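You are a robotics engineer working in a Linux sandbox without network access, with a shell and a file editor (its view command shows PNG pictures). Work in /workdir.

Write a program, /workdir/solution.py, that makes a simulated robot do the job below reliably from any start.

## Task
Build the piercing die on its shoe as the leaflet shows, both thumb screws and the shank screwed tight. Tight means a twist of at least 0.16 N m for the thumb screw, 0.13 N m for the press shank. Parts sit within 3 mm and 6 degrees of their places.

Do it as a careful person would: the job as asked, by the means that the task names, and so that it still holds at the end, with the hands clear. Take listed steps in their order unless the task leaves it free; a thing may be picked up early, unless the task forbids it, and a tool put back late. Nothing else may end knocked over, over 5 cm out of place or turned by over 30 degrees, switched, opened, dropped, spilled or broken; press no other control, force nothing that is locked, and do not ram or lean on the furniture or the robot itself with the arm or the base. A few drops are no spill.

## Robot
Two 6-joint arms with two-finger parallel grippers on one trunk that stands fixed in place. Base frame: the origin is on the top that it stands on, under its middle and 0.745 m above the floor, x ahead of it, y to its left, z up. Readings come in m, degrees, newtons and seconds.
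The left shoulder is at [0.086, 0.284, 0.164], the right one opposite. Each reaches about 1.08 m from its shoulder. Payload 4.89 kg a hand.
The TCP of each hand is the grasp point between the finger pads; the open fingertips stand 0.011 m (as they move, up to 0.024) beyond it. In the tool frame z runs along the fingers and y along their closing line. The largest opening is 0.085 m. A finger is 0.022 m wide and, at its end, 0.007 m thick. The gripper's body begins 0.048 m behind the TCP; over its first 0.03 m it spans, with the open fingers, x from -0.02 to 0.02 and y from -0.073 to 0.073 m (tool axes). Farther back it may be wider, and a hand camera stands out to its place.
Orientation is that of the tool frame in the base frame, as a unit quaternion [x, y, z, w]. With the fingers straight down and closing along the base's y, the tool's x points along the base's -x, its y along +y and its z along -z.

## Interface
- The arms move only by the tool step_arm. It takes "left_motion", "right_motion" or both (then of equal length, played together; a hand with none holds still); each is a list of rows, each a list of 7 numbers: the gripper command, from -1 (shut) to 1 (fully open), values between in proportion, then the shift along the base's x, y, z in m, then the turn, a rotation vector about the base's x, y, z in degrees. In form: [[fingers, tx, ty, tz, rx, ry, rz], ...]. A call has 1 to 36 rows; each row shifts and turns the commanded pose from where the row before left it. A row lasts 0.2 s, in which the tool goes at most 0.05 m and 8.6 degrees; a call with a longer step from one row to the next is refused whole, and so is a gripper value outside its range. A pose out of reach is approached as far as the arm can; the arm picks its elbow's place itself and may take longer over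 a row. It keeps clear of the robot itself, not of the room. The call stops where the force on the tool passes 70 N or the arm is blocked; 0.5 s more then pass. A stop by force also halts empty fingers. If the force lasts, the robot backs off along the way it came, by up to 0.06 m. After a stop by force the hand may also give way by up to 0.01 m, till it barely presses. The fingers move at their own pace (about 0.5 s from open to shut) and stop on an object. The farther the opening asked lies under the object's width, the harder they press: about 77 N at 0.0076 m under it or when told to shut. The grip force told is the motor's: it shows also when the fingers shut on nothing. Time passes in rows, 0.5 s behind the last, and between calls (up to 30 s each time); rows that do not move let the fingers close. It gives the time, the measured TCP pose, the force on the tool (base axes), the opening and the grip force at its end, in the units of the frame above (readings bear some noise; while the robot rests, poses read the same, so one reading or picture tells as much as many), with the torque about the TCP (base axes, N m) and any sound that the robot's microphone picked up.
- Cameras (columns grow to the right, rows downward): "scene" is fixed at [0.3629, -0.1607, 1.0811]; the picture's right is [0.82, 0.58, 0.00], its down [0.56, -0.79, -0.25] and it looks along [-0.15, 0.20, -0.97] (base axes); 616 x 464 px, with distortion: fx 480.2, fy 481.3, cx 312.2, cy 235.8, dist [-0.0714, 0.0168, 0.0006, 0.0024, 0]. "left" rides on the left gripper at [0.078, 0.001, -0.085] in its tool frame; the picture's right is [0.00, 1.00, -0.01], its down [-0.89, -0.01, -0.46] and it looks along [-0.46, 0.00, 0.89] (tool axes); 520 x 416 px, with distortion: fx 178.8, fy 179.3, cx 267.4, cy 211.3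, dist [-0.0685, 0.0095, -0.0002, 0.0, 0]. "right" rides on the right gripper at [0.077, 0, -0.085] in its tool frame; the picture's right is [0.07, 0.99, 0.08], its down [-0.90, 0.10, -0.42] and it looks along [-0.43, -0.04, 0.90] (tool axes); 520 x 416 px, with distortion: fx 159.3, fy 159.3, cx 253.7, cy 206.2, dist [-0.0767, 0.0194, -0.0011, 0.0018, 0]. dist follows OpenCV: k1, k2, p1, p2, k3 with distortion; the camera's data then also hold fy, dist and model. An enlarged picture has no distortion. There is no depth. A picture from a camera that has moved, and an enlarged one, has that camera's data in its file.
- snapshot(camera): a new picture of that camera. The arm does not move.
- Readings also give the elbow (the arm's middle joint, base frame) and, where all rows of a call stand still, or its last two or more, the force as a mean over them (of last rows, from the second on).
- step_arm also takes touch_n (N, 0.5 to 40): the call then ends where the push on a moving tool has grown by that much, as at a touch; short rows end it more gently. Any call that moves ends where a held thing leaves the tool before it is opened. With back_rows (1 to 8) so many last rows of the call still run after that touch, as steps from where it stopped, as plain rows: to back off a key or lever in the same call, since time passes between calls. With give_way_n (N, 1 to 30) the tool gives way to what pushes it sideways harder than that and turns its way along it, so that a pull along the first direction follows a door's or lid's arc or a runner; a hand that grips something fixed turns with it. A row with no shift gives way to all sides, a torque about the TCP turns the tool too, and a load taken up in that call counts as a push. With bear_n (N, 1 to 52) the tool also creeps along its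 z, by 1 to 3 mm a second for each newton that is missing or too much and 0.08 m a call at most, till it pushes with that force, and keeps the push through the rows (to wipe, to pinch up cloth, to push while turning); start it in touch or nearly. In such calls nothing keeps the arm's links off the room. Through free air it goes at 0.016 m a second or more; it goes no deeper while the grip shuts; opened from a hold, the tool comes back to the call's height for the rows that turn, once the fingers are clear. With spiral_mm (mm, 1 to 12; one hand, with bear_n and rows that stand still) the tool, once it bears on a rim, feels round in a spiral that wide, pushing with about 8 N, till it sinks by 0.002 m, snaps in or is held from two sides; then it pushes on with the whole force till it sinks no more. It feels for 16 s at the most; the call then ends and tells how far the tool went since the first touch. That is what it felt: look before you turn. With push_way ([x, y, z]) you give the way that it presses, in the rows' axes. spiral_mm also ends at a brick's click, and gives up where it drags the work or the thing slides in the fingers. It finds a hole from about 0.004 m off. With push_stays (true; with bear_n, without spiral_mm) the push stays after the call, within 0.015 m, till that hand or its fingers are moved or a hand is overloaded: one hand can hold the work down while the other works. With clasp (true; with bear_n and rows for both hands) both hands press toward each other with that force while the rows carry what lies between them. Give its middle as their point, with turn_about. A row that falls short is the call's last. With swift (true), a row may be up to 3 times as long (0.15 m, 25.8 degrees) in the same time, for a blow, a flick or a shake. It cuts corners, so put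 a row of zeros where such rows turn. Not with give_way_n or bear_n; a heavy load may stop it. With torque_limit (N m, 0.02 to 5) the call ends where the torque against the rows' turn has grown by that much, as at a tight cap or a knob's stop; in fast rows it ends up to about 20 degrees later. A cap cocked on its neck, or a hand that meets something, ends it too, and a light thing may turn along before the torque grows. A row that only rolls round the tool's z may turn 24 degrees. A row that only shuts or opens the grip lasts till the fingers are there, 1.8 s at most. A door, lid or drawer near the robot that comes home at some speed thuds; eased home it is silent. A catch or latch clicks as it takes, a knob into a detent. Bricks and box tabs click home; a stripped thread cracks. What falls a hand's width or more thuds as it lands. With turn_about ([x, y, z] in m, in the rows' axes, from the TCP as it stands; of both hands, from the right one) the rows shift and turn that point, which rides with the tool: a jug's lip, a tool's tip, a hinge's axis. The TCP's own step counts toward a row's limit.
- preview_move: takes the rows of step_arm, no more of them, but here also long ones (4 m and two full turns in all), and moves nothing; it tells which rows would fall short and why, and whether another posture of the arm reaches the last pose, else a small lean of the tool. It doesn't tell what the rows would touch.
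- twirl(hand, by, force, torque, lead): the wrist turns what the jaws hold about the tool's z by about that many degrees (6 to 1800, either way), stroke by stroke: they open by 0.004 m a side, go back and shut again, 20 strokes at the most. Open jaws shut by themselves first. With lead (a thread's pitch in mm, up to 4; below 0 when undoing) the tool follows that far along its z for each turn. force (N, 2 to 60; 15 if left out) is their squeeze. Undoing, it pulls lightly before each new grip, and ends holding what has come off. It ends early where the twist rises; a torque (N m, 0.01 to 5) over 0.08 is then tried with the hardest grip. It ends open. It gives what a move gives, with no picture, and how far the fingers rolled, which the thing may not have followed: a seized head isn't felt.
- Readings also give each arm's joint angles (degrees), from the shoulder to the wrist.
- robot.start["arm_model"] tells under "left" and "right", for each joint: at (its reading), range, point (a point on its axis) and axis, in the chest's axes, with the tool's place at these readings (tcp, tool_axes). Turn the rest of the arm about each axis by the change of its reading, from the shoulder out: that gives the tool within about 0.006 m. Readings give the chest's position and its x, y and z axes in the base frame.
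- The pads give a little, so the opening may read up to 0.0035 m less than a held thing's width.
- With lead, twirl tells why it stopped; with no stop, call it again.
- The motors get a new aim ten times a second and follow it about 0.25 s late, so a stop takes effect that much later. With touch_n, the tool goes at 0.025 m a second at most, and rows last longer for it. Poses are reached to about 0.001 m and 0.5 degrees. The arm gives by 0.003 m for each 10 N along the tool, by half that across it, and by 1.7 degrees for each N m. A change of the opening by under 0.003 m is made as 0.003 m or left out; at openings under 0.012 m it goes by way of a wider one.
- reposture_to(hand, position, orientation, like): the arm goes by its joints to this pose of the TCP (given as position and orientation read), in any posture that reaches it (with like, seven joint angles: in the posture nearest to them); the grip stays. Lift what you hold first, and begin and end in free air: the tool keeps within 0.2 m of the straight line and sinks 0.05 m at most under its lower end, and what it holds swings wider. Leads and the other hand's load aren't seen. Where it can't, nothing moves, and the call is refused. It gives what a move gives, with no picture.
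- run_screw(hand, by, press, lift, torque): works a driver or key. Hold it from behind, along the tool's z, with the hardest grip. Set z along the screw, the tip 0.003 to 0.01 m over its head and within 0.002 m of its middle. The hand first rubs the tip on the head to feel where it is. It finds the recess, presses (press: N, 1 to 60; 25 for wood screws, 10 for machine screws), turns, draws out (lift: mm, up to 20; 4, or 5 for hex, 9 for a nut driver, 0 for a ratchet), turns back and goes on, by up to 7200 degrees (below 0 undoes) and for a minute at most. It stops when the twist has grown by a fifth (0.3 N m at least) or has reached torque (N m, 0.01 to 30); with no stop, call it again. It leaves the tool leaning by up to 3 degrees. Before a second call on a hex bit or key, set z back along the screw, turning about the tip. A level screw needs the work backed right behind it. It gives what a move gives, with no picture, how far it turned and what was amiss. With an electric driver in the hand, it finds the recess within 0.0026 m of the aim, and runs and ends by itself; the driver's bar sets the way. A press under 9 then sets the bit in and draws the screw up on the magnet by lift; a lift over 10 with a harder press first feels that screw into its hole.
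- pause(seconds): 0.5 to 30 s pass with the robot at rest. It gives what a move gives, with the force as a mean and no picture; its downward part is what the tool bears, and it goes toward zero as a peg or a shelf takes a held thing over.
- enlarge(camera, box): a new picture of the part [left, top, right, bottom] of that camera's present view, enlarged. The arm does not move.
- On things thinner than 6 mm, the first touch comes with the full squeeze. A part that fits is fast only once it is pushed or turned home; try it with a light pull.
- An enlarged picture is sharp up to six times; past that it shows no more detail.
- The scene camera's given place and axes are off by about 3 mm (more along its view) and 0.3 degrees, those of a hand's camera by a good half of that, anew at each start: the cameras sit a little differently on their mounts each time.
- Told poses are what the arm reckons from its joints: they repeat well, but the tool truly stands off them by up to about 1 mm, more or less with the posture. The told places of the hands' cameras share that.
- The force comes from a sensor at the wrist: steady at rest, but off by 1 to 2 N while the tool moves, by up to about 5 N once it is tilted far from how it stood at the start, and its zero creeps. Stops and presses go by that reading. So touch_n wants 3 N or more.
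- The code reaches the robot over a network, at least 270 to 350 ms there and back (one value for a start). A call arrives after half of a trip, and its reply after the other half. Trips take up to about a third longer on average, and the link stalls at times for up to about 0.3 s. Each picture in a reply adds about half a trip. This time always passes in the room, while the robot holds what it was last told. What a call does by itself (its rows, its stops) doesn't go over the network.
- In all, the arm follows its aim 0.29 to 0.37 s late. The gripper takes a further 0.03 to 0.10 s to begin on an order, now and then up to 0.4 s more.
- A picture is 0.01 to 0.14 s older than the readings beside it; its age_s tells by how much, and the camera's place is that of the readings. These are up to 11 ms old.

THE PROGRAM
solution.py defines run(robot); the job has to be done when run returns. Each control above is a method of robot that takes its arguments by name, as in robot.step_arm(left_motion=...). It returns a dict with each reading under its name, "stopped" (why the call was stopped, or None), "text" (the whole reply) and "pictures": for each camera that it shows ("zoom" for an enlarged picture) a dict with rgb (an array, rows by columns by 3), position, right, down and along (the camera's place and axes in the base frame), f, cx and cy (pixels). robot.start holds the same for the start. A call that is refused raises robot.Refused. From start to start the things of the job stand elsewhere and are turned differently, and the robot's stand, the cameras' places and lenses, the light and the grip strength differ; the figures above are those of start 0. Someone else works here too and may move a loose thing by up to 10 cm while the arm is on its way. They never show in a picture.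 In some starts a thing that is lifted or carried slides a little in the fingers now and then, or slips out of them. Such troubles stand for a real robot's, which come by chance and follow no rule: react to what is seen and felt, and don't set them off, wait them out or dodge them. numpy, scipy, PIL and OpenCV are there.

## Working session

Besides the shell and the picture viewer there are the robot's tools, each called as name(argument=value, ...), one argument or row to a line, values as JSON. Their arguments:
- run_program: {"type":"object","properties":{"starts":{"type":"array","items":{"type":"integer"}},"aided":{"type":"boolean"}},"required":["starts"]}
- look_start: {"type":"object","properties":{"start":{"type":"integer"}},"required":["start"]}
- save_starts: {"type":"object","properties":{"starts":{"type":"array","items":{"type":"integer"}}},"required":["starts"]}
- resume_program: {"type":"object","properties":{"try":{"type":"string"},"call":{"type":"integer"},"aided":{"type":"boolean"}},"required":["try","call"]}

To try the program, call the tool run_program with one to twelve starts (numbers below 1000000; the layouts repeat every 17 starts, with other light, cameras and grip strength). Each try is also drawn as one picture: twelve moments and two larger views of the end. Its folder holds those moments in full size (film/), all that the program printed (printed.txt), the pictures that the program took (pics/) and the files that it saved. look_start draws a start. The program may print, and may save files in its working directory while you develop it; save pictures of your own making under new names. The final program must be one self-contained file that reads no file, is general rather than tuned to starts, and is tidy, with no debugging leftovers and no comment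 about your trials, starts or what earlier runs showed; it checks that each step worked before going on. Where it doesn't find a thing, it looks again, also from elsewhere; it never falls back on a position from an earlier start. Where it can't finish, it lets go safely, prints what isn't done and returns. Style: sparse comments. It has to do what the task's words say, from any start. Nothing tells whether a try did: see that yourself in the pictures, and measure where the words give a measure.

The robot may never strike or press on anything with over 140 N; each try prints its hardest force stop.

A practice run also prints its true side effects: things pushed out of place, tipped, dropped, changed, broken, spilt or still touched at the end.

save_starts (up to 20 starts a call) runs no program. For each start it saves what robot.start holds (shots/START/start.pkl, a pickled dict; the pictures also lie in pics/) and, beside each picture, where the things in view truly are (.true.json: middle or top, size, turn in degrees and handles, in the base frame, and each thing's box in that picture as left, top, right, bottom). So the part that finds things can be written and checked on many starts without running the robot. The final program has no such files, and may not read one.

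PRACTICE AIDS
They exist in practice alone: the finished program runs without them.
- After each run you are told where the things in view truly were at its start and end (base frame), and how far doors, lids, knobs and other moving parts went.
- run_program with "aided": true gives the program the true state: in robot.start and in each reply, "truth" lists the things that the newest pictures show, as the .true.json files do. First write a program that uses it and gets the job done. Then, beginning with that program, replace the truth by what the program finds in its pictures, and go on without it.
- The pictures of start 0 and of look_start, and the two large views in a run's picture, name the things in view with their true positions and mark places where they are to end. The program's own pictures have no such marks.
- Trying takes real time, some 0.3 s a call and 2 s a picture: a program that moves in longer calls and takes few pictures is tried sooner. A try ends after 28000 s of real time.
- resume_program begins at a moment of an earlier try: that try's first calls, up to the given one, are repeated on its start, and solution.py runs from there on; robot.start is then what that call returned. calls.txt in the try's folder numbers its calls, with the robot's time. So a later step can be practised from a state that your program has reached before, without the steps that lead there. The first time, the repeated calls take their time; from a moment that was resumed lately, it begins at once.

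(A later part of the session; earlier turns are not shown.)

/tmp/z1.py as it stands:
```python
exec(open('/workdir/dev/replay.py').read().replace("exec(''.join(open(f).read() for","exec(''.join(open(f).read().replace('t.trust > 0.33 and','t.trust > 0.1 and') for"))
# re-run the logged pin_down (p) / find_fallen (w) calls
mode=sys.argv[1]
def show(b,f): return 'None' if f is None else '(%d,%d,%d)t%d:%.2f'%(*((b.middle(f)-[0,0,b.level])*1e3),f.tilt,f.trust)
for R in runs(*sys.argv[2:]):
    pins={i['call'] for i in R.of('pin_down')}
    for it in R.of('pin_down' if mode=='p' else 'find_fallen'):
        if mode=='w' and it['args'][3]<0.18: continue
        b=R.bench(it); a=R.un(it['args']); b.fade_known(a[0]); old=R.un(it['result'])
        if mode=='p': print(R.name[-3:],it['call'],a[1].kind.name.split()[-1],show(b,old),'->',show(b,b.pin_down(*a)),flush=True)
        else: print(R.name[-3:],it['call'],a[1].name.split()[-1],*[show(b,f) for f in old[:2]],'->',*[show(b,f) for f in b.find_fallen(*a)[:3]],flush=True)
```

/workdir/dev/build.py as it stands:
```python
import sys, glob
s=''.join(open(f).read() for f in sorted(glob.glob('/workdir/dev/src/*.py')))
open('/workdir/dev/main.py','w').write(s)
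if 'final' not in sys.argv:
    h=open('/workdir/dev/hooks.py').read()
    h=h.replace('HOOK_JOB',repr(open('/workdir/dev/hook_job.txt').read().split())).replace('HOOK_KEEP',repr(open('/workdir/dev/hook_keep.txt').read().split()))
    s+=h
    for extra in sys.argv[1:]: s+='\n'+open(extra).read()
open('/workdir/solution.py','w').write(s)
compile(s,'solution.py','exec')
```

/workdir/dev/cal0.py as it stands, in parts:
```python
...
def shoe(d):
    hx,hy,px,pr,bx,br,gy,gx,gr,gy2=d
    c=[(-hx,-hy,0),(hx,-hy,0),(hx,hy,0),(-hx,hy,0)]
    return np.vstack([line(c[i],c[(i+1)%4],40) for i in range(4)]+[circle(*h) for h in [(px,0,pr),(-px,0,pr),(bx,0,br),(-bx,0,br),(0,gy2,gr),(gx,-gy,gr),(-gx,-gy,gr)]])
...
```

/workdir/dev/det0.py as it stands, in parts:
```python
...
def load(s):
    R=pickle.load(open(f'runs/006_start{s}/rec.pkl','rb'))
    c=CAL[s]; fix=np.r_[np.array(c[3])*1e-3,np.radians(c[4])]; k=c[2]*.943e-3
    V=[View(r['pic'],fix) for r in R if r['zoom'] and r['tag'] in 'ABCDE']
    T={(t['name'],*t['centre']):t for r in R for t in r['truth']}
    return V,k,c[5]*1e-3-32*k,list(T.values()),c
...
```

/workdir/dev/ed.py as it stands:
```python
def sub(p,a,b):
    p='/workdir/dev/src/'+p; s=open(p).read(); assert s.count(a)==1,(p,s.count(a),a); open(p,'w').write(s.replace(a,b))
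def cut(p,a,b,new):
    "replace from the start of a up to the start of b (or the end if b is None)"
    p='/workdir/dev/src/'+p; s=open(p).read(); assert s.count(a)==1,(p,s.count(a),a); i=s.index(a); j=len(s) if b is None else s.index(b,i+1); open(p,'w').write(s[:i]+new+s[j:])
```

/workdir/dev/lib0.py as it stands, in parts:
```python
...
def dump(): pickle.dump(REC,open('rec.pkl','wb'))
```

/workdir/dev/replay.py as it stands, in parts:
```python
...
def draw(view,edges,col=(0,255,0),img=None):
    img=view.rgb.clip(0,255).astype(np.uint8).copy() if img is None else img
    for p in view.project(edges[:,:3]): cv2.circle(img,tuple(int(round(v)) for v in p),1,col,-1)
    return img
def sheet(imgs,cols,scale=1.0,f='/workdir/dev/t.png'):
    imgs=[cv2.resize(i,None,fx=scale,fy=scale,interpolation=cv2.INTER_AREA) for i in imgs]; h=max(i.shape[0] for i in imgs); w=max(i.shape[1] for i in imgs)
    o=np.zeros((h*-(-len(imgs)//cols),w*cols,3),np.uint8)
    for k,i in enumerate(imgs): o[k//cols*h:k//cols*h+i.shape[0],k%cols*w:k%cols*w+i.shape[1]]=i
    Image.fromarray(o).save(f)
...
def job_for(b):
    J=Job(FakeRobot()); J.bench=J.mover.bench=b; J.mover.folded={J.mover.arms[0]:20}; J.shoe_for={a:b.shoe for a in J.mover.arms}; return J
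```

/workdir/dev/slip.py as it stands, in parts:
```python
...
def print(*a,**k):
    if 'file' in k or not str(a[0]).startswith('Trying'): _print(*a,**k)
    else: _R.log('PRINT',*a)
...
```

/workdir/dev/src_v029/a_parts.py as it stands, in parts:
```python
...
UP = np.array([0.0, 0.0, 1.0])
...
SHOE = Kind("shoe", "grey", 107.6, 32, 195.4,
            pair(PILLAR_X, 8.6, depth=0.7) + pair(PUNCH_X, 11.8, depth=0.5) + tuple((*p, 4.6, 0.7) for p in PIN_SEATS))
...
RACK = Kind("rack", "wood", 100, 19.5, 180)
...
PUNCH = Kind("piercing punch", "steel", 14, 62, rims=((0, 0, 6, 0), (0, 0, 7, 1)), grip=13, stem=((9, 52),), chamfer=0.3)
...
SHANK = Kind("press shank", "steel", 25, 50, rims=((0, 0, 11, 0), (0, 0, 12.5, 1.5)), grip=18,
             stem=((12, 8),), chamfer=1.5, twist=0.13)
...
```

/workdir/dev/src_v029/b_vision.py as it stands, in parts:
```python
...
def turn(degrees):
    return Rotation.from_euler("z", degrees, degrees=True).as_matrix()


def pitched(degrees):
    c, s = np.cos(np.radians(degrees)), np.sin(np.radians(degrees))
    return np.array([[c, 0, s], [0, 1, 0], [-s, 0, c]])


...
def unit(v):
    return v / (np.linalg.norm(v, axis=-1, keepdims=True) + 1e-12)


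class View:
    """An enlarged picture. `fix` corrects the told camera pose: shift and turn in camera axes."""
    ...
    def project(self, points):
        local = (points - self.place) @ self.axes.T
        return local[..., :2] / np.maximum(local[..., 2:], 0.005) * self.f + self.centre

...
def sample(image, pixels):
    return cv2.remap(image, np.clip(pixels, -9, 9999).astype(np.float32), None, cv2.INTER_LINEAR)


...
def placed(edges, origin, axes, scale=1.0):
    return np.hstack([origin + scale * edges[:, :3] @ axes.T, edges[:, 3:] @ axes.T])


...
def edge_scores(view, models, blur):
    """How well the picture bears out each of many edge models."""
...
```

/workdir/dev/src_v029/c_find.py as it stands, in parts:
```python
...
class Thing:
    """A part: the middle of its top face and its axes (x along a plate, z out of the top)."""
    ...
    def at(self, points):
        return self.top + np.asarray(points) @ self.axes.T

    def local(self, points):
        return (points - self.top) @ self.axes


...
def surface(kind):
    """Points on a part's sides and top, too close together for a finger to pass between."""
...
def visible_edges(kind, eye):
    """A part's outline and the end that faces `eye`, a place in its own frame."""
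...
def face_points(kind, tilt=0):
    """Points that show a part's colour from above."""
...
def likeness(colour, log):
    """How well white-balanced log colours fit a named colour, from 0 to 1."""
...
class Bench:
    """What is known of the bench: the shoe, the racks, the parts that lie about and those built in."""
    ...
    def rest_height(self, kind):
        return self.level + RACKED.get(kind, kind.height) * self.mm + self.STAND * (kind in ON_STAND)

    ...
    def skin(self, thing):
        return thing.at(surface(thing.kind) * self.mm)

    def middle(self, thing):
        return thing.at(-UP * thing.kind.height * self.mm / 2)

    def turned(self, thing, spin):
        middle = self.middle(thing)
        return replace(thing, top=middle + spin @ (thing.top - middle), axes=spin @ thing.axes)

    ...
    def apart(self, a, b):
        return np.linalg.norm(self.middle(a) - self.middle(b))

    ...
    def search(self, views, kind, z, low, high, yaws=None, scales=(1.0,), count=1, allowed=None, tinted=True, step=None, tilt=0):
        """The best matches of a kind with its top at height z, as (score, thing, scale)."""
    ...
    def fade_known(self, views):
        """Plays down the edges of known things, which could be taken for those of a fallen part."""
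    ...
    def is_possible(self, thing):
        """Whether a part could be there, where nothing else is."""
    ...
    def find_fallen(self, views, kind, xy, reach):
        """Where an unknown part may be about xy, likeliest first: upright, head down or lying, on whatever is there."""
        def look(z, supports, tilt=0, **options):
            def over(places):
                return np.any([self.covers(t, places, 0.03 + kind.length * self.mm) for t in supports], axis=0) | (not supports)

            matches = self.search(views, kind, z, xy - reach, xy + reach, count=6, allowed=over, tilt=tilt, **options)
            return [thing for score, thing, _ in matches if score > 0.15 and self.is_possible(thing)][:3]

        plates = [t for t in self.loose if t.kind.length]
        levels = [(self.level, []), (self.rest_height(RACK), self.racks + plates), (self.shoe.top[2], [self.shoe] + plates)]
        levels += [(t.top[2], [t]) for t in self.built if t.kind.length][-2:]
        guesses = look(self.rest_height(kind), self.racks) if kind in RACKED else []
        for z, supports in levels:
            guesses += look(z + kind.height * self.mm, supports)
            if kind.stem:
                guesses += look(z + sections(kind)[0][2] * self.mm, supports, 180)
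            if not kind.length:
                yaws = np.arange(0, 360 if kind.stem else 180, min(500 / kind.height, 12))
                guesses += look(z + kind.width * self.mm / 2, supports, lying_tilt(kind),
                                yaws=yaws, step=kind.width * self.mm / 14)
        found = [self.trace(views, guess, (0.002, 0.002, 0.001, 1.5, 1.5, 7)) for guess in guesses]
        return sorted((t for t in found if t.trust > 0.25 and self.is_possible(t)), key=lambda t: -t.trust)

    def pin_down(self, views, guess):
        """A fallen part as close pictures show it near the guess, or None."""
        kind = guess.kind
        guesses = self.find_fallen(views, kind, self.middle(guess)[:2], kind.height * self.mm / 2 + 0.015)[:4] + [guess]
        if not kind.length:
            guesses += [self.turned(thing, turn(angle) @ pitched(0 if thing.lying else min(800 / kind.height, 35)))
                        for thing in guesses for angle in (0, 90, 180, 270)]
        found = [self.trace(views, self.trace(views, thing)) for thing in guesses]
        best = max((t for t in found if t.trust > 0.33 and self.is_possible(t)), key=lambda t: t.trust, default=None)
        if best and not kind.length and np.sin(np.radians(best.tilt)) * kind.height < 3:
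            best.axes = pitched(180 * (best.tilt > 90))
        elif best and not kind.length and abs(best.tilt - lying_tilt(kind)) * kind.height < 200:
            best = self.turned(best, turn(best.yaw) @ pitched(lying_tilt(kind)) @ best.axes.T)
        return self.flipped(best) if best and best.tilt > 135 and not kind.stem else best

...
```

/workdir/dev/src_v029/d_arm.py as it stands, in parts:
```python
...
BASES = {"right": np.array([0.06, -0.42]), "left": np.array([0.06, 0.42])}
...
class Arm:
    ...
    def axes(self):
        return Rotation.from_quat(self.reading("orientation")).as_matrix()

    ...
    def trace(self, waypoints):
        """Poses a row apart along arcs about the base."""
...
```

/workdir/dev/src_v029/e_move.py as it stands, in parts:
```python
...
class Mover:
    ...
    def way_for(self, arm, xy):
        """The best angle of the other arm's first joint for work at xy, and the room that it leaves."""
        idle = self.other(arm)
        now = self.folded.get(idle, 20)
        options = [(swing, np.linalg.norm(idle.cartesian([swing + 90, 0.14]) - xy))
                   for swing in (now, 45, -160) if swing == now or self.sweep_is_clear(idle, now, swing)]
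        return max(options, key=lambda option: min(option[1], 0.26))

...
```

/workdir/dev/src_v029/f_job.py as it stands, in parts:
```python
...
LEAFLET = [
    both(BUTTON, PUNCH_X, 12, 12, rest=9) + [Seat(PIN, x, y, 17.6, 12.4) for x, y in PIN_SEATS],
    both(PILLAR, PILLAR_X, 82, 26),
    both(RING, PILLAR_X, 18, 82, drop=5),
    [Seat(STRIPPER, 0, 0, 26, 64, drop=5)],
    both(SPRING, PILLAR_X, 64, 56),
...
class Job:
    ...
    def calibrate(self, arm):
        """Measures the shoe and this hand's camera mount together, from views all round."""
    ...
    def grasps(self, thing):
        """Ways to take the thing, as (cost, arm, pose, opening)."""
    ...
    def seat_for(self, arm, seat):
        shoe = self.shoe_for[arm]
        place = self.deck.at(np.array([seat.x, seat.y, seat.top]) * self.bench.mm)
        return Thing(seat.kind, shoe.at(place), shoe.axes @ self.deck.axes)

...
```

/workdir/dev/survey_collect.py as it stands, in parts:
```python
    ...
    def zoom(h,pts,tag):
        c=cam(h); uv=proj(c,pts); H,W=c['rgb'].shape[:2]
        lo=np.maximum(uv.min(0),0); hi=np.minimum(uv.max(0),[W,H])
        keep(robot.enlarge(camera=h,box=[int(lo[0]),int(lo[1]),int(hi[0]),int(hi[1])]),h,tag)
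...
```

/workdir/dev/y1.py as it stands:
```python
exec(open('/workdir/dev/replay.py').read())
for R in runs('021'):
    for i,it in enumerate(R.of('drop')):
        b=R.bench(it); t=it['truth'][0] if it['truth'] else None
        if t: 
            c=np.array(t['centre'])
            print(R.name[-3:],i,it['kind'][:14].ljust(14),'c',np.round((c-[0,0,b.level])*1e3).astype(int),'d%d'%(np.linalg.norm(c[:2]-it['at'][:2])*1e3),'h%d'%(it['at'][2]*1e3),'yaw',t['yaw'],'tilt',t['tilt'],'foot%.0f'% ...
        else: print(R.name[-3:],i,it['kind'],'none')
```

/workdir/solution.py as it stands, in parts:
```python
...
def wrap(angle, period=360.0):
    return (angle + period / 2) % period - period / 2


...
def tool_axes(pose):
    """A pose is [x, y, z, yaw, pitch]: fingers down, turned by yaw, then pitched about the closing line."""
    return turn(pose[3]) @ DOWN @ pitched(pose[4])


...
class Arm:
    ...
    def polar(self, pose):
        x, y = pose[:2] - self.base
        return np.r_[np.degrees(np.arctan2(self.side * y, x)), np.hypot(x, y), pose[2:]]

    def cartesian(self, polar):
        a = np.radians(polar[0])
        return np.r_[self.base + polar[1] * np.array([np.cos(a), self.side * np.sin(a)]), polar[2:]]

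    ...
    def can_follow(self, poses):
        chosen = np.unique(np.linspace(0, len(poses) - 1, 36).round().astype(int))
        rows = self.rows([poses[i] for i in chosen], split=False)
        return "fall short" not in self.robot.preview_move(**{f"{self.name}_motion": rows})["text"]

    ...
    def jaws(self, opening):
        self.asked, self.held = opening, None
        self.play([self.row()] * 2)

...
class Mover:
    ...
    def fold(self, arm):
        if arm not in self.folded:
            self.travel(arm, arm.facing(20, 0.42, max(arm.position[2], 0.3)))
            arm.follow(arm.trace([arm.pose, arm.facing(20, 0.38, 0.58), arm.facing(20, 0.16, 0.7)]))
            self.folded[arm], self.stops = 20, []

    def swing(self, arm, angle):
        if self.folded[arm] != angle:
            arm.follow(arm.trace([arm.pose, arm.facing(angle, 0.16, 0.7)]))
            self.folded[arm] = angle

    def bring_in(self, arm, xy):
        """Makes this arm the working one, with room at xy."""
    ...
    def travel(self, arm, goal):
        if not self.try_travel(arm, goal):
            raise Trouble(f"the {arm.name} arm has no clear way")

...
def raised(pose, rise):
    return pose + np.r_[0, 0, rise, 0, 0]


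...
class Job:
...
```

View /workdir/dev/t.png

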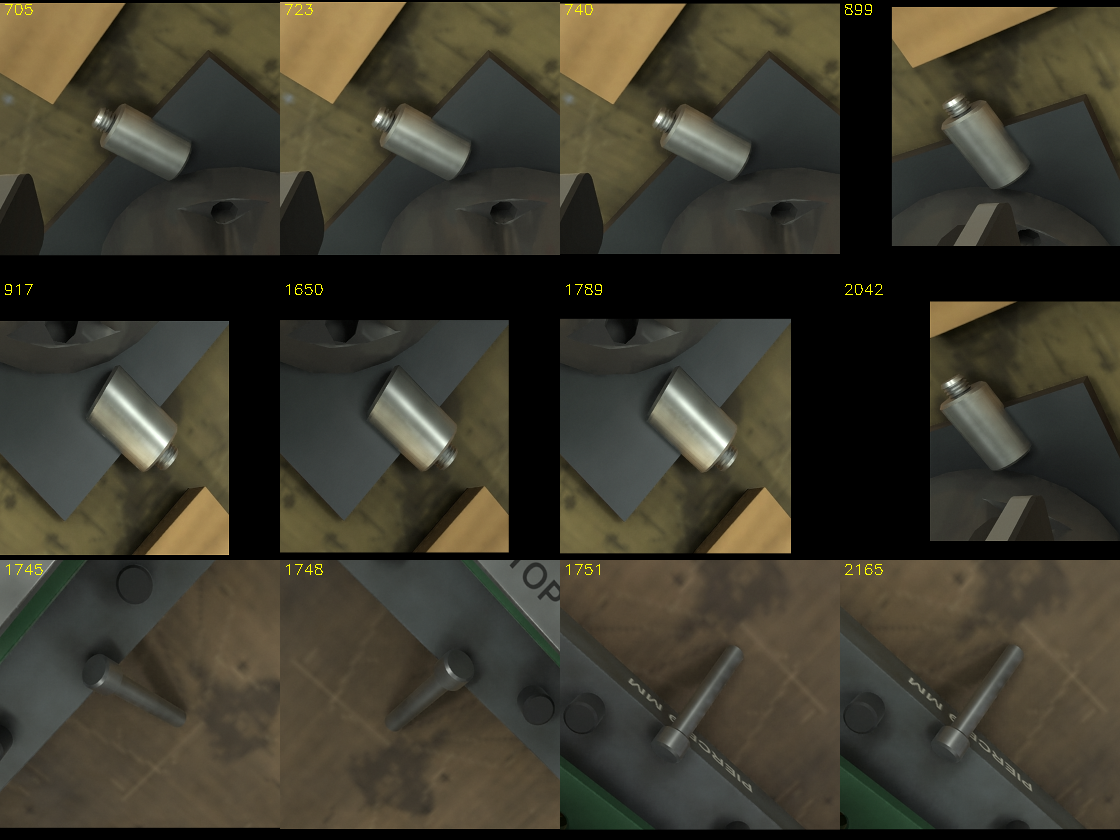

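View /workdir/dev/m0.png

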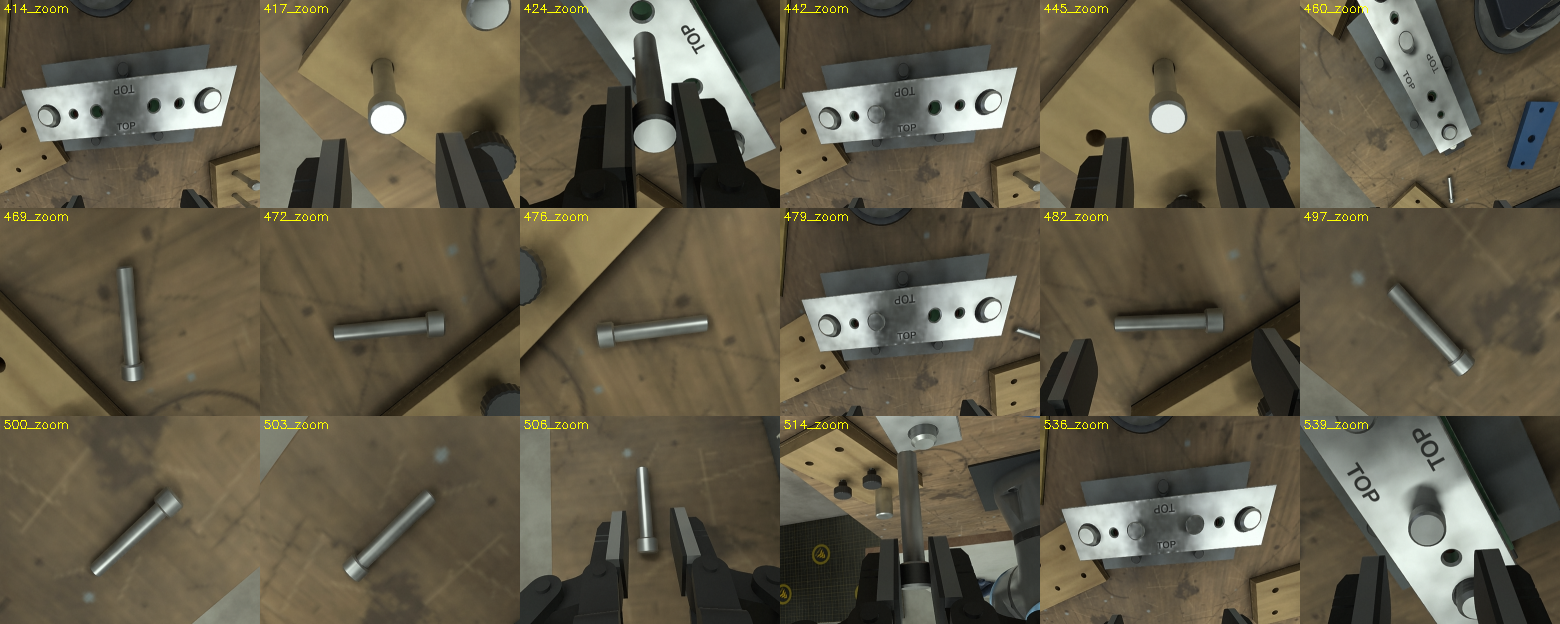

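```bash
cd /workdir; cat dev/replay.py dev/z1.py dev/z5.py
```

```text
import pickle,glob,json,re,time,sys
from PIL import Image
exec(''.join(open(f).read() for f in sorted(glob.glob('/workdir/dev/src/*.py'))))
np.set_printoptions(precision=2,suppress=True,linewidth=200)
KINDS={v.name:v for v in list(globals().values()) if isinstance(v,Kind)}
class Run:
    def __init__(s,name):
        s.name=name; s.d=f'/workdir/runs/{name}'; s.items=pickle.load(open(s.d+'/items.pkl','rb')); s.P=sorted(glob.glob(s.d+'/pics/*zoom.png'),key=lambda f:int(f.split('/')[-1].split('_')[0]))
    def pic(s,n):
        f=s.P[n-1]; j=json.load(open(f[:-3]+'json')); j=dict(j.get('camera',j) if isinstance(j.get('camera'),dict) else j); j['rgb']=np.array(Image.open(f).convert('RGB')); return j
    def un(s,x):
        if isinstance(x,tuple) and x and isinstance(x[0],str):
            if x[0]=='Thing': return Thing(KINDS.get(x[1],RACK),x[2].copy(),x[3].copy(),*x[4:])
            if x[0]=='Kind': return KINDS[x[1]]
            if x[0]=='View': v=View(s.pic(x[1]),x[2],x[3]); v.n=x[1]; return v
            return x
        if isinstance(x,list): return [s.un(y) for y in x]
        return x
    def bench(s,item):
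        b=Bench()
        for k,v in item['bench'].items(): setattr(b,k,s.un(v))
        return b
    def of(s,name): return [i for i in s.items if i['name']==name]
    def truth(s,upto):
        T=[];n=0
        for l in open(s.d+'/log.txt'):
            m=re.match(r'  #(\d+) ',l)
            if m: n=int(m[1])
            if n>upto: break
            m=re.match(r' +TRUTH (.*?) (\[.*?\]) yaw (\S+) tilt (\S+) (\[.*\])',l)
            if m: T.append(dict(name=m[1],c=np.array(eval(m[2])),yaw=float(m[3]),tilt=float(m[4]),z=eval(m[5]),n=n))
        return T
def runs(*pats): return [Run(d.split('/')[-1]) for p in pats for d in sorted(glob.glob(f'/workdir/runs/{p}*'))]
def draw(view,edges,col=(0,255,0),img=None):
    img=view.rgb.clip(0,255).astype(np.uint8).copy() if img is None else img
    for p in view.project(edges[:,:3]): cv2.circle(img,tuple(int(round(v)) for v in p),1,col,-1)
    return img
def sheet(imgs,cols,scale=1.0,f='/workdir/dev/t.png'):
    imgs=[cv2.resize(i,None,fx=scale,fy=scale,interpolation=cv2.INTER_AREA) for i in imgs]; h=max(i.shape[0] for i in imgs); w=max(i.shape[1] for i in imgs)
    o=np.zeros((h*-(-len(imgs)//cols),w*cols,3),np.uint8)
    for k,i in enumerate(imgs): o[k//cols*h:k//cols*h+i.shape[0],k%cols*w:k%cols*w+i.shape[1]]=i
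    Image.fromarray(o).save(f)
class FakeRobot:
    start=pickle.load(open('/workdir/shots/40/start.pkl','rb'))
def job_for(b):
    J=Job(FakeRobot()); J.bench=J.mover.bench=b; J.mover.folded={J.mover.arms[0]:20}; J.shoe_for={a:b.shoe for a in J.mover.arms}; return J
exec(open('/workdir/dev/replay.py').read())
# re-run the logged pin_down (p) / find_fallen (w) calls
mode=sys.argv[1]
def show(b,f): return 'None' if f is None else '(%d,%d,%d)t%d:%.2f'%(*((b.middle(f)-[0,0,b.level])*1e3),f.tilt,f.trust)
for R in runs(*sys.argv[2:]):
    pins={i['call'] for i in R.of('pin_down')}
    for it in R.of('pin_down' if mode=='p' else 'find_fallen'):
        if mode=='w' and it['args'][3]<0.18: continue
        b=R.bench(it); a=R.un(it['args']); b.fade_known(a[0]); old=R.un(it['result'])
        if mode=='p': print(R.name[-3:],it['call'],a[1].kind.name.split()[-1],show(b,old),'->',show(b,b.pin_down(*a)),flush=True)
        else: print(R.name[-3:],it['call'],a[1].name.split()[-1],*[show(b,f) for f in old[:2]],'->',*[show(b,f) for f in b.find_fallen(*a)[:3]],flush=True)
exec(open('/workdir/dev/replay.py').read())
# parts dropped on the way from their place to the shoe, rolled till they touch: share with no grasp
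rng=np.random.default_rng(int(sys.argv[1])); N=int(sys.argv[2]); res={}; bad=[]
B=[]
for R in runs('020'):
    for it in R.of('find_held'):
        k=KINDS[[a for a in it['args'] if isinstance(a,tuple) and a[0]=='Thing' and a[1]][0][1]]
        if not k.length: B.append((R,it,k))
t0=time.time()
for n in range(N):
    R,it,k=B[rng.integers(len(B))]; b=R.bench(it); J=job_for(b); P=np.vstack([J.mover.obstacles(),ROBOT_BODY]); P=P[P[:,2]<b.level+0.04]
    for _ in range(100):
        xy=b.shoe.top[:2]+rng.uniform([-0.1,-0.25],[0.12,0.25]); yaw=rng.uniform(0,360); ax=turn(yaw)@pitched(lying_tilt(k))
        t=Thing(k,np.r_[xy,0],ax,fallen=True); t.top[2]+=b.level-b.skin(t)[:,2].min()
        if b.floor(xy)>b.level or np.linalg.norm(xy)<0.07 or cdist(b.skin(t)[:,:2],P[:,:2]).min()<0.005: continue
        for s in range(40):
            d=cdist(b.skin(t)[:,:2],P[:,:2]).min()
            if d<0.0015 or np.linalg.norm(t.top[:2]-xy)>0.2: break
            t.top+=ax[:,1]*(d-0.0005)
        if d<0.0015: break
    b.loose.append(t); g=next(iter(J.grasps(t)),None); res.setdefault(k.name.split()[-1],[]).append(g is not None)
    if g is None: bad.append((R.name,it['call'],k.name,t.top,t.axes))
print({k:'%d/%d'%(sum(v),len(v)) for k,v in res.items()},'%.0fs'%(time.time()-t0)); pickle.dump(bad,open('/tmp/bad%s.pkl'%sys.argv[1],'wb'))
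```

```bash
cd /workdir && cat > dev/recon.py <<'EOF'
exec(open('/workdir/dev/replay.py').read())
# bench state of a run without hooks, from its calibration pictures
class Bare:
    def __init__(s,name,shoe_xy,yaw,height,nbuilt):
        s.d=f'/workdir/runs/{name}/pics'; s.N=sorted(int(f.split('/')[-1].split('_')[0]) for f in glob.glob(s.d+'/*zoom.png'))
        b=s.bench=Bench(); b.shoe=Thing(SHOE,np.r_[shoe_xy,height],turn(yaw)); J=s.job=job_for(b)
        J.mover.bring_in=J.mover.travel=lambda *a:None; J.feel_shoe=lambda a:height
        for arm,first in zip(J.mover.arms,(1,9)):
            it=iter(s.N[first:]); arm.look=lambda p:s.view(next(it),np.zeros(6)); J.calibrate(arm)
        del J.mover.bring_in,J.mover.travel
        for seat in [x for l in LEAFLET for x in l][:nbuilt]: t=J.seat_for(arm,seat); b.built.append(t); J.fitted[seat]=t
    def view(s,n,fix=None):
        j=json.load(open(f'{s.d}/{n:03d}_zoom.json')); j['rgb']=np.array(Image.open(f'{s.d}/{n:03d}_zoom.png').convert('RGB'))
        v=View(j,s.job.mover.arms[fix].fix if np.isscalar(fix) else fix); v.n=n; return v
def show(b,f): return 'None' if f is None else '(%d,%d,%d)t%d y%d:%.2f'%(*((b.middle(f)-[0,0,b.level])*1e3),f.tilt,f.yaw,f.trust)
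EOF
cat > dev/v1.py <<'EOF'
exec(open('/workdir/dev/recon.py').read())
R=Bare('029_start203',(0.152,0.005),86,0.0294,14); b=R.bench; print(b.shoe.top*1e3,b.shoe.yaw,b.mm,b.level)
print(json.load(open(R.d+'/1745_zoom.json')).keys())
for arm in (0,1):
    V=[R.view(n,arm) for n in (1745,1748,1751)]; b.fade_known(V)
    ax=turn(185)@pitched(45); g=Thing(PUNCH,np.array([0.224,0.011,0.02])+ax[:,2]*0.0305,ax)
    t=b.trace(V,b.trace(V,g)); print('from truth',show(b,t),b.is_possible(t), 'pin_down',show(b,b.pin_down(V,g)))
    for ns in ((549,552,555),):
        W=[R.view(n,arm) for n in ns]; b.fade_known(W)
        F=b.find_fallen(W,PUNCH,np.array([0.16,0.03]),0.19); print([show(b,f) for f in F[:6]], 'truth in wide', show(b,b.trace(W,t)))
        for f in F:
            if b.apart(f,t)<0.04: print(' ',show(b,f),'->',show(b,b.pin_down(V,f)))
b.loose.append(t); print(len(list(R.job.grasps(t))))
for tilt in range(20,80,5):
    u=b.turned(t,turn(t.yaw)@pitched(tilt)@t.axes.T); u.top[2]+=b.level-b.skin(u)[:,2].min(); u.top[0]+=0.004; b.loose=[u]; G=sorted(R.job.grasps(u),key=lambda g:g[0]); print(tilt,len(G),G and (round(G[0][0],1),G[0][2][3:]),end='; ')
EOF
time python3 dev/v1.py
```

```text
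[152.17   5.14  29.4 ] 86.67265874881237 0.000989057771409936 -0.0022498486851179507
dict_keys(['position', 'right', 'down', 'along', 'f', 'cx', 'cy', 'age_s'])
from truth (226,11,20)t38 y176:0.23 False pin_down None
['(27,38,50)t179 y20:0.28'] truth in wide (226,10,23)t40 y178:0.35
from truth (223,10,18)t47 y178:0.29 False pin_down None
['(193,-93,63)t86 y-167:0.28', '(193,-93,61)t86 y-168:0.28', '(24,37,52)t177 y59:0.28', '(131,-49,109)t86 y84:0.28', '(192,-103,34)t87 y-167:0.26', '(192,-104,33)t85 y-167:0.25'] truth in wide (222,10,24)t51 y178:0.36
24
20 20 (np.float64(2.2), array([ -1.54, -10.  ])); 25 20 (np.float64(2.7), array([ -1.54, -10.  ])); 30 16 (np.float64(3.6), array([ -1.54, -10.  ])); 35 12 (np.float64(4.8), array([ -1.54, -10.  ])); 40 12 (np.float64(6.0), array([-1.54,  0.  ])); 45 50 (np.float64(8.3), array([-1.54,  0.  ])); 50 48 (np.float64(9.5), array([-1.54,  0.  ])); 55 24 (np.float64(15.3), array([-181.54,    0.  ])); 60 12 (np.float64(16.0), array([-181.54,    0.  ])); 65 12 (np.float64(16.7), array([-181.54,    0.  ])); 70 12 (np.float64(17.4), array([-181.54,    0.  ])); 75 12 (np.float64(18.1), array([-181.54,    0.  ])); 
real	0m51.328s
user	0m51.322s
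sys	0m0.440s
```

```bash
cd /workdir && cat > dev/v2.py <<'EOF'
exec(open('/workdir/dev/recon.py').read())
R=Bare('029_start203',(0.152,0.005),86,0.0294,14); b=R.bench; ims=[]
print([a.fix*1e3 for a in R.job.mover.arms])
for arm in (0,1):
    V=[R.view(n,arm) for n in (1745,1748,1751)]; b.fade_known(V); best=None
    for tilt in (44,48,52,56):
        ax=turn(178)@pitched(tilt); g=Thing(PUNCH,np.array([0.224,0.011,0.02])+ax[:,2]*0.0305,ax)
        t=b.trace(V,g,(0.001,0.001,0.001,3,3,3))
        if best is None or t.trust>best.trust: best=t
    t=best; face=t.at(face_points(PUNCH,t.tilt)[:,:3]*b.mm)
    E=[placed(visible_edges(PUNCH,t.local(v.place)/b.mm),t.top,t.axes,b.mm) for v in V]
    print(show(b,t),b.is_possible(t),'low',(b.skin(t)[:,2].min()-b.level)*1e3,'tints',[round(float(likeness('steel',sample(v.log,v.project(face)[None])-b.white).mean()),2) for v in V],'edges',[round(float(edge_scores(v,e[None],1)[0]),2) for v,e in zip(V,E)])
    ims+=[draw(v,e) for v,e in zip(V,E)]
sheet(ims,3,0.7)
EOF
python3 dev/v2.py
```

```text
[array([-0.02, -1.11,  0.22,  2.28,  3.49,  2.4 ]), array([-0.56,  1.02, -2.98,  2.45, -3.5 ,  9.72])]
(223,11,18)t49 y178:0.35 False low -4.437066964491806 tints [1.0, 0.96, 1.0] edges [0.42, 0.18, 0.35]
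(223,11,22)t49 y179:0.34 True low -0.5203347649383704 tints [0.99, 0.97, 1.0] edges [0.4, 0.37, 0.17]
```

View /workdir/dev/t.png

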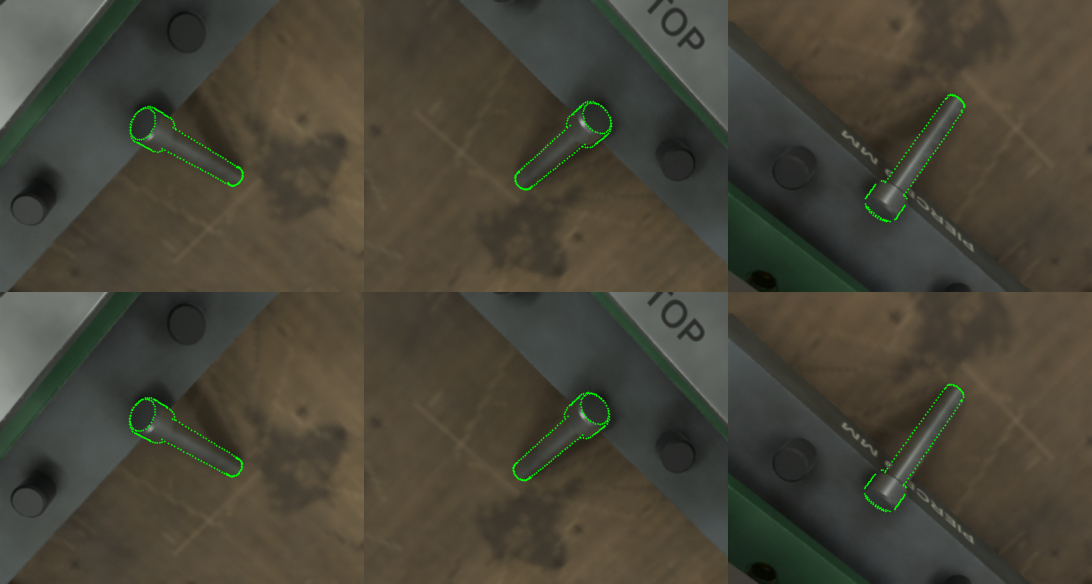

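```bash
cd /workdir; cat dev/y3.sh; sed -n 1,40p dev/y5.py; sed -n 1,30p dev/y3.py; python3 dev/y1.py | awk '{print}' | cut -c1-110 | head -4; python3 dev/y1.py | wc -l
```

```text
export OMP_NUM_THREADS=1 OPENBLAS_NUM_THREADS=1; (timeout 550 python3 /workdir/dev/$1 140 141 142 > /tmp/a.txt 2>&1 & timeout 550 python3 /workdir/dev/$1 143 144 145 > /tmp/b.txt 2>&1; wait); cat /tmp/a.txt /tmp/b.txt
exec(open('/workdir/dev/replay.py').read())
sel=sys.argv[1:]; good=[]; rng=np.random.default_rng(0)
for R in runs('021'):
    r=R.name[-3:]; out={}
    for i,it in enumerate(R.of('drop')):
        if not it['close'] or (sel and r not in sel and '%s:%d'%(r,i) not in sel): continue
        b=R.bench(it); t=it['truth'][0]; kind=KINDS[it['kind']]
        V=R.un(it['close']); t0=time.time(); b.fade_known(V); f=b.pin_down(V,Thing(kind,t['centre']+UP*kind.height*b.mm/2+rng.normal(size=3)*.003))
        nm=kind.name.split()[-1 if not kind.length else 0]
        if f is None: print(r,i,nm,t['tilt'],None); continue
        out[i]=(f.top,f.axes)
        e=(b.middle(f)-t['centre'])*1e3; dt=f.tilt-t['tilt'] if kind.stem else min(abs(f.tilt-t['tilt']),abs(180-f.tilt-t['tilt']))
        if np.linalg.norm(e)<2.5 and abs(dt)<5: good.append('%s%d:%.0f/%.1f/%.0f'%(nm[:3],t['tilt'],f.trust*100,np.linalg.norm(e),dt))
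        else: print(r,i,nm,t['tilt'],e,'%.0f %.2f %.0fs'%(f.tilt,f.trust,time.time()-t0))
    if r in sel: pickle.dump(out,open('/tmp/poses%s.pkl'%r,'wb'))
print('good',len(good),*good)
exec(open('/workdir/dev/replay.py').read())
sel=sys.argv[1:]; good=[]
EXTRA={'140:7':(277,178,38,0),'140:8':(232,56,19,180),'141:0':(130,207,24,180),'141:3':(272,324,26,73),'142:2':(270,248,24,0),'142:11':(319,244,24,0),'143:1':(242,327,38,0),'144:5':(186,124,12,90),'145:7':(338,392,12,90)}
def truth_of(r,i,it,b):
    if it['truth']: return it['truth'][0]
    e=EXTRA.get('%s:%d'%(r,i)); return e and dict(centre=np.array(e[:3])/1e3+[0,0,b.level],tilt=e[3])
if __name__=='__main__':
  for R in runs('021'):
    r=R.name[-3:]; olds=[]
    for i,it in enumerate(R.of('drop')):
        b=R.bench(it); t=truth_of(r,i,it,b); kind=KINDS[it['kind']]
        if t: olds.append(np.array(t['centre']))
        if sel and r not in sel and '%s:%d'%(r,i) not in sel: continue
        V=R.un(it['wide']); t0=time.time(); b.fade_known(V); F=b.find_fallen(V,kind,it['at'][:2],0.19)
        o=[]
        for f in F:
            m=b.middle(f); tag=''
            if t and np.linalg.norm(m-t['centre'])<0.012: tag='*e%.1f '%(np.linalg.norm(m-t['centre'])*1e3)
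            elif any(np.linalg.norm((m-c)[:2])<0.015 for c in olds): continue
            else: tag='(%d,%d,%d)'%tuple((m-[0,0,b.level])*1e3)
            o.append('%st%.0f %.2f'%(tag,f.tilt,f.trust))
        nm=kind.name.split()[-1 if not kind.length else 0]
        if o and o[0][0]=='*' and abs(wrap(float(o[0].split()[1][1:])-t['tilt'],360 if kind.stem else 180))<15: good.append('%s%d:%s/%s'%(nm[:3],t['tilt'],o[0][-2:],o[1][-2:] if o[1:] else '')); continue
        print(r,i,nm,'t%s d%d'%(t['tilt'],np.linalg.norm(np.array(t['centre'][:2])-it['at'][:2])*1e3) if t else '-','%.0fs'%(time.time()-t0),' | '.join(o[:3]),flush=True)
  print('good',len(good),*good)
140 0 gauge pin      c [294 -26   7] d113 h93 yaw 81.0 tilt 90 foot-2 3 3
140 1 die spring     c [146 209  19] d72 h115 yaw 112.0 tilt 0 foot-0 3 3
140 2 piercing punch c [262  53   6] d82 h179 yaw -135.0 tilt 87 foot-3 3 3
140 3 top plate      c [ 88 215   7] d166 h142 yaw -71.0 tilt 180 foot-0 3 3
76
```

```bash
cd /workdir && python3 dev/y1.py | grep tilt | awk '{for(i=1;i<=NF;i++) if($i=="tilt") t=$(i+1); if(!(t<6 || (t>84&&t<96) || t>174 || (t>70&&t<76))) print}' | cut -c1-100; time sh dev/y3.sh y5.py | cut -c1-700
```

```text
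141 2 gauge pin      c [ 243 -156   14] d33 h84 yaw -87.0 tilt 27 foot-2 3 3
142 10 punch plate    c [193  11  41] d13 h153 yaw -73.0 tilt 13 foot31 3 3
145 6 stripper plate c [ 60 -78   6] d154 h156 yaw 68.0 tilt 172 foot0 3 3
145 8 piercing punch c [194  13  40] d10 h196 yaw 168.0 tilt 76 foot25 3 3
141 7 pin 90 [0.84 0.28 1.04] 101 0.41 3s
142 5 pin 90 None
good 33 pin90:52/0.8/0 spr0:85/1.1/0 pun87:60/1.0/0 top180:90/0.8/1 rin0:63/0.9/0 str5:78/1.8/0 pin0:64/0.5/0 but0:87/0.5/0 pil90:69/0.5/0 but0:87/0.9/0 rin90:66/0.2/0 pil0:59/1.0/0 spr0:86/1.7/0 pin27:52/1.2/2 spr0:84/1.8/0 pun87:51/0.3/0 pil90:68/0.6/0 but180:87/0.8/0 rin90:69/1.4/0 rin0:37/1.5/0 str0:77/1.1/0 pun87:67/0.7/0 pun0:63/1.9/0 but90:77/0.9/0 pin90:69/1.4/0 str0:75/1.4/0 pil90:54/0.6/0 pin90:63/1.2/0 but0:76/0.9/0 rin0:67/0.9/0 pun13:78/1.7/3 spr0:79/0.8/0 spr0:80/1.5/0
144 11 spring 0 [1.27 1.04 2.05] 0 0.78 3s
145 4 ring 92 None
145 8 punch 76 [-13.74 -30.51  14.49] 9 0.34 4s
145 10 pin 90 [ 22.43 -31.76   0.26] 90 0.57 4s
good 25 pin0:64/1.0/0 pil90:48/0.8/0 pin0:60/0.8/0 but0:90/1.8/0 spr0:83/2.4/0 but0:70/0.4/0 pin0:77/1.2/0 pun87:73/1.6/0 spr90:78/1.5/0 pil90:64/1.0/0 pil0:61/0.8/0 pin90:79/1.1/0 rin180:70/1.1/0 pun0:59/1.9/0 str0:81/2.4/1 but0:90/0.5/0 pun0:76/1.3/1 pun0:64/1.3/0 top0:88/0.9/0 pin90:56/0.6/0 str172:84/0.8/0 rin0:58/1.3/0 scr72:52/1.5/1 pin90:34/1.4/0 spr0:82/1.5/0
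real	1m44.815s
user	3m5.070s
sys	0m2.724s
```

```bash
cd /workdir && python3 - <<'EOF'
exec(open('dev/ed.py').read())
sub('c_find.py','''    def pin_down(self, views, guess):''','''    def find_leaning(self, views, kind, xy, reach):
        """The same for a long part that leans on something; it lies in no level plane, so each picture is searched alone."""
        found = []
        for view, tilt in product(views, (40, 60) + (120, 140) * bool(kind.stem)):
            z = self.level - (surface(kind) @ pitched(tilt)[2]).min() * self.mm
            for score, thing, _ in self.search([view], kind, z, xy - reach, xy + reach, np.arange(0, 360, min(600 / kind.height, 15)),
                                               count=2, step=kind.width * self.mm / 14, tilt=tilt):
                if score > 0.15:
                    slant = Rotation.from_rotvec(np.cross(UP, unit(view.place - thing.top))).as_matrix()
                    found.append(self.trace(views, replace(thing, axes=slant @ thing.axes)))
        return sorted((t for t in found if t.trust > 0.25 and self.is_possible(t)), key=lambda t: -t.trust)

    def pin_down(self, views, guess):''')
EOF
cat > dev/v3.py <<'EOF'
exec(open('/workdir/dev/recon.py').read())
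R=Bare('029_start203',(0.152,0.005),86,0.0294,14); b=R.bench
V=[R.view(n,1) for n in (1745,1748,1751)]; b.fade_known(V); t0=time.time()
F=b.find_leaning(V,PUNCH,np.array([0.22,0.015]),0.045); print([show(b,f) for f in F[:6]],time.time()-t0)
t=F[0]
for s in (1,0.5,0.3,0.2): t=b.trace(V,t,np.array((0.004, 0.004, 0.005, 7, 7, 7))*s); print(show(b,t),end=' ')
print([round(float(edge_scores(v,placed(visible_edges(PUNCH,t.local(v.place)/b.mm),t.top,t.axes,b.mm)[None],bl)[0]),2) for bl in (1,2,3) for v in V])
W=[R.view(n,1) for n in (549,552,555)]; b.fade_known(W); t0=time.time()
F=b.find_leaning(W,PUNCH,np.array([0.16,0.03]),0.19); print([show(b,f) for f in F[:6]],time.time()-t0)
EOF
python3 dev/v3.py
```

```text
['(223,10,24)t49 y179:0.29', '(222,9,19)t54 y-179:0.26'] 4.880791902542114
(223,11,23)t48 y178:0.33 (223,11,22)t49 y179:0.34 (223,10,20)t48 y178:0.29 (223,10,19)t48 y178:0.29 [0.32, 0.15, 0.33, 0.44, 0.25, 0.44, 0.48, 0.3, 0.45]
['(222,10,23)t51 y179:0.37', '(222,10,24)t50 y179:0.36', '(225,10,23)t41 y177:0.35'] 17.870773553848267
```

```bash
cd /workdir && python3 - <<'EOF'
exec(open('dev/ed.py').read())
cut('c_find.py','    def find_leaning(self','    def pin_down(','''    def leaning_guesses(self, views, kind, xy, reach):
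        """A leaning part lies in no level plane, so each picture is searched alone."""
        for view, tilt in product(views, (40, 60) + (120, 140) * bool(kind.stem)):
            z, yaws = self.level - (surface(kind) @ pitched(tilt)[2]).min() * self.mm, np.arange(0, 360, min(600 / kind.height, 15))
            for score, thing, _ in self.search([view], kind, z, xy - reach, xy + reach, yaws, count=2,
                                               step=kind.width * self.mm / 14, tilt=tilt):
                if score > 0.15:
                    slant = Rotation.from_rotvec(np.cross(UP, unit(view.place - thing.top))).as_matrix()
                    yield replace(thing, axes=slant @ thing.axes)

''')
sub('c_find.py','''1.5, 1.5, 7)) for guess in guesses]
''','''1.5, 1.5, 7)) for guess in guesses]
        if kind.height > 1.5 * kind.width and not any(t.trust > 0.5 and self.is_possible(t) for t in found):
            found += [self.trace(views, guess) for guess in self.leaning_guesses(views, kind, xy, reach)]
''')
EOF
cat > dev/v4.py <<'EOF'
exec(open('/workdir/dev/recon.py').read())
R=Bare('029_start194',(0.150,-0.015),95,0.0217,19); b=R.bench; J=R.job; print(b.shoe.top*1e3,b.shoe.yaw,b.mm,b.level)
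V=[R.view(n,0) for n in (702,705,708)]; b.fade_known(V)
t=b.pin_down(V,Thing(SHANK,np.array([0.135,0.379,0.003]),turn(180)@pitched(90))); print(show(b,t),t.top)
b.racks=[Thing(RACK,np.r_[0.257,0.30,b.rest_height(RACK)],turn(93.5))]; b.loose=[t]
pickle.dump(dict(shoe=[(s.top,s.axes) for s in J.shoe_for.values()],fix=[a.fix for a in J.mover.arms],mm=b.mm,white=b.white),open('/tmp/s194.pkl','wb'))
J.mover.folded={J.mover.arms[1]:20}; arm=J.mover.arms[0]
print(J.mover.way_for(arm,t.top[:2]),len(list(J.grasps(t))))
J.mover.way_for=lambda a,xy:(100,0.25)
for g in sorted(J.grasps(t),key=lambda g:g[0])[:8]: print(round(g[0],1),g[1].name,g[2]*[1e3,1e3,1e3,1,1],'r',np.linalg.norm(g[2][:2]-BASES['left']).round(3))
EOF
python3 dev/v4.py; cat dev/w3.py | head -30; cat dev/reachmap.py | head -30
```

```text
[151.58 -15.45  21.7 ] 95.47127339883411 0.0009806236123317874 -0.009679955594617196
(157,378,12)t90 y-172:0.41 [0.13 0.38 0.  ]
(45, np.float64(0.18085491633215148)) 0
29.9 right [187.06 382.15  18.74 187.54   0.  ] r 0.133
32.3 right [186.74 384.58  18.74 187.54   0.  ] r 0.132
32.5 right [187.38 379.72  18.74 187.54   0.  ] r 0.134
exec(open('/workdir/dev/replay.py').read())
imgs=[];o=''
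for R in runs(*sys.argv[2:]):
  for it in R.of('find_held'):
    a=it['args']
    if not any(isinstance(x,tuple) and x[0]=='Thing' and x[1]==sys.argv[1] for x in a): continue
    b=R.bench(it); a=R.un(a)
    if not isinstance(a[1],Thing): a=[a[0],Thing(None,a[1],a[2])]+a[3:]
    v,tool,t=a[:3]; im=(v.rgb*1.0).clip(0,255).astype(np.uint8); t=b.find_askew(v,tool,t); o+=' %.1f'%np.degrees(t.axes[1,2])
    draw(v,placed(visible_edges(t.kind,t.local(tool.local(v.place))/b.mm),tool.at(t.top),tool.axes@t.axes,b.mm)[::2],(0,255,0),img=im)
    c=v.project(tool.at(t.at(-UP*t.kind.height*b.mm))[None])[0].astype(int); im=np.pad(im,((100,100),(100,100),(0,0)))[c[1]+100-45:c[1]+100+95,c[0]+100-65:c[0]+100+65].copy()
    cv2.putText(im,R.name[1:3]+'_'+R.name[9:]+':%d'%it['call'],(2,135),0,0.45,(255,255,0),1); imgs.append(im)
sheet(imgs,9,1.0); print(len(imgs),o)
import re,sys,collections
D={};why=collections.Counter()
for l in open(sys.argv[1]):
    a=l.split(' ',3); x,y=float(a[0]),float(a[1]); t=a[3]
    if 'every row' in t: c='.'
    else:
        m=re.search(r'\(row (\d+): (.*?); short by ([\d.]+)',t)
        if not m: print(t); c='?'
        else:
            why[m.group(2)]+=1
            c=('B' if 'body' in m.group(2) else 'A' if 'other arm' in m.group(2) else 'S' if 'itself' in m.group(2) else 'J')+m.group(1)+':%d'%round(float(m.group(3))*1000)
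    D[x,y]=c
ys=sorted({k[1] for k in D})
for Y in ([y for y in ys if y>0],[y for y in ys if y<0]):
    print('      '+''.join('%7.3f'%y for y in Y))
    for x in sorted({k[0] for k in D}): print('%6.3f'%x+''.join('%7s'%D.get((x,y),'') for y in Y))
print(why)
```

```bash
cd /workdir && cat > dev/x8.py <<'EOF'
def run(robot):
    J=Job(robot); m=J.mover
    print([j['range'] for j in robot.start['arm_model']['left']['joints']][:1] if 'joints' in robot.start['arm_model']['left'] else '')
    for arm in sorted(m.arms,key=lambda a:-a.polar(a.position)[0]): m.fold(arm)
    arm,idle=m.arms; m.bring_in(arm,np.array([0.3,0])); m.swing(idle,-190); arm.asked=0.06
    m.travel(arm,np.r_[0.28,0.22,0.2,90,0]); arm.jaws(0.06)
    for bearing in (0,25,60,100):
        o='b%d '%bearing
        for pitch in (0,15,25,35,-15,-25,-35):
            res='-'
            for r in (0.085,0.095,0.105,0.115,0.125):
                xy=idle.cartesian([bearing,r]); away=unit(xy-idle.base)
                yaw=np.degrees(np.arctan2(away[1],away[0]))+(180 if pitch<=0 else 0); yaw=70+wrap(yaw-70)
                p=np.r_[xy,0.022,yaw,pitch]; assert -tool_axes(p)[:2,2]@away>=-1e-6
                if arm.can_follow(arm.trace([arm.pose,np.r_[xy+0.12*away,0.2,p[3:]],np.r_[xy+0.04*away,0.09,p[3:]],raised(p,0.04),p])):
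                    res='%d'%(r*1e3)+'*'*arm.can_follow(arm.trace([arm.pose,np.r_[xy+0.12*away,0.2,p[3:]],raised(p,0.13),p])); break
            o+=' p%d:%s'%(pitch,res)
        print(o)
EOF
python3 dev/build.py final && cat dev/x8.py >> solution.py
```

```text
(no output)
```

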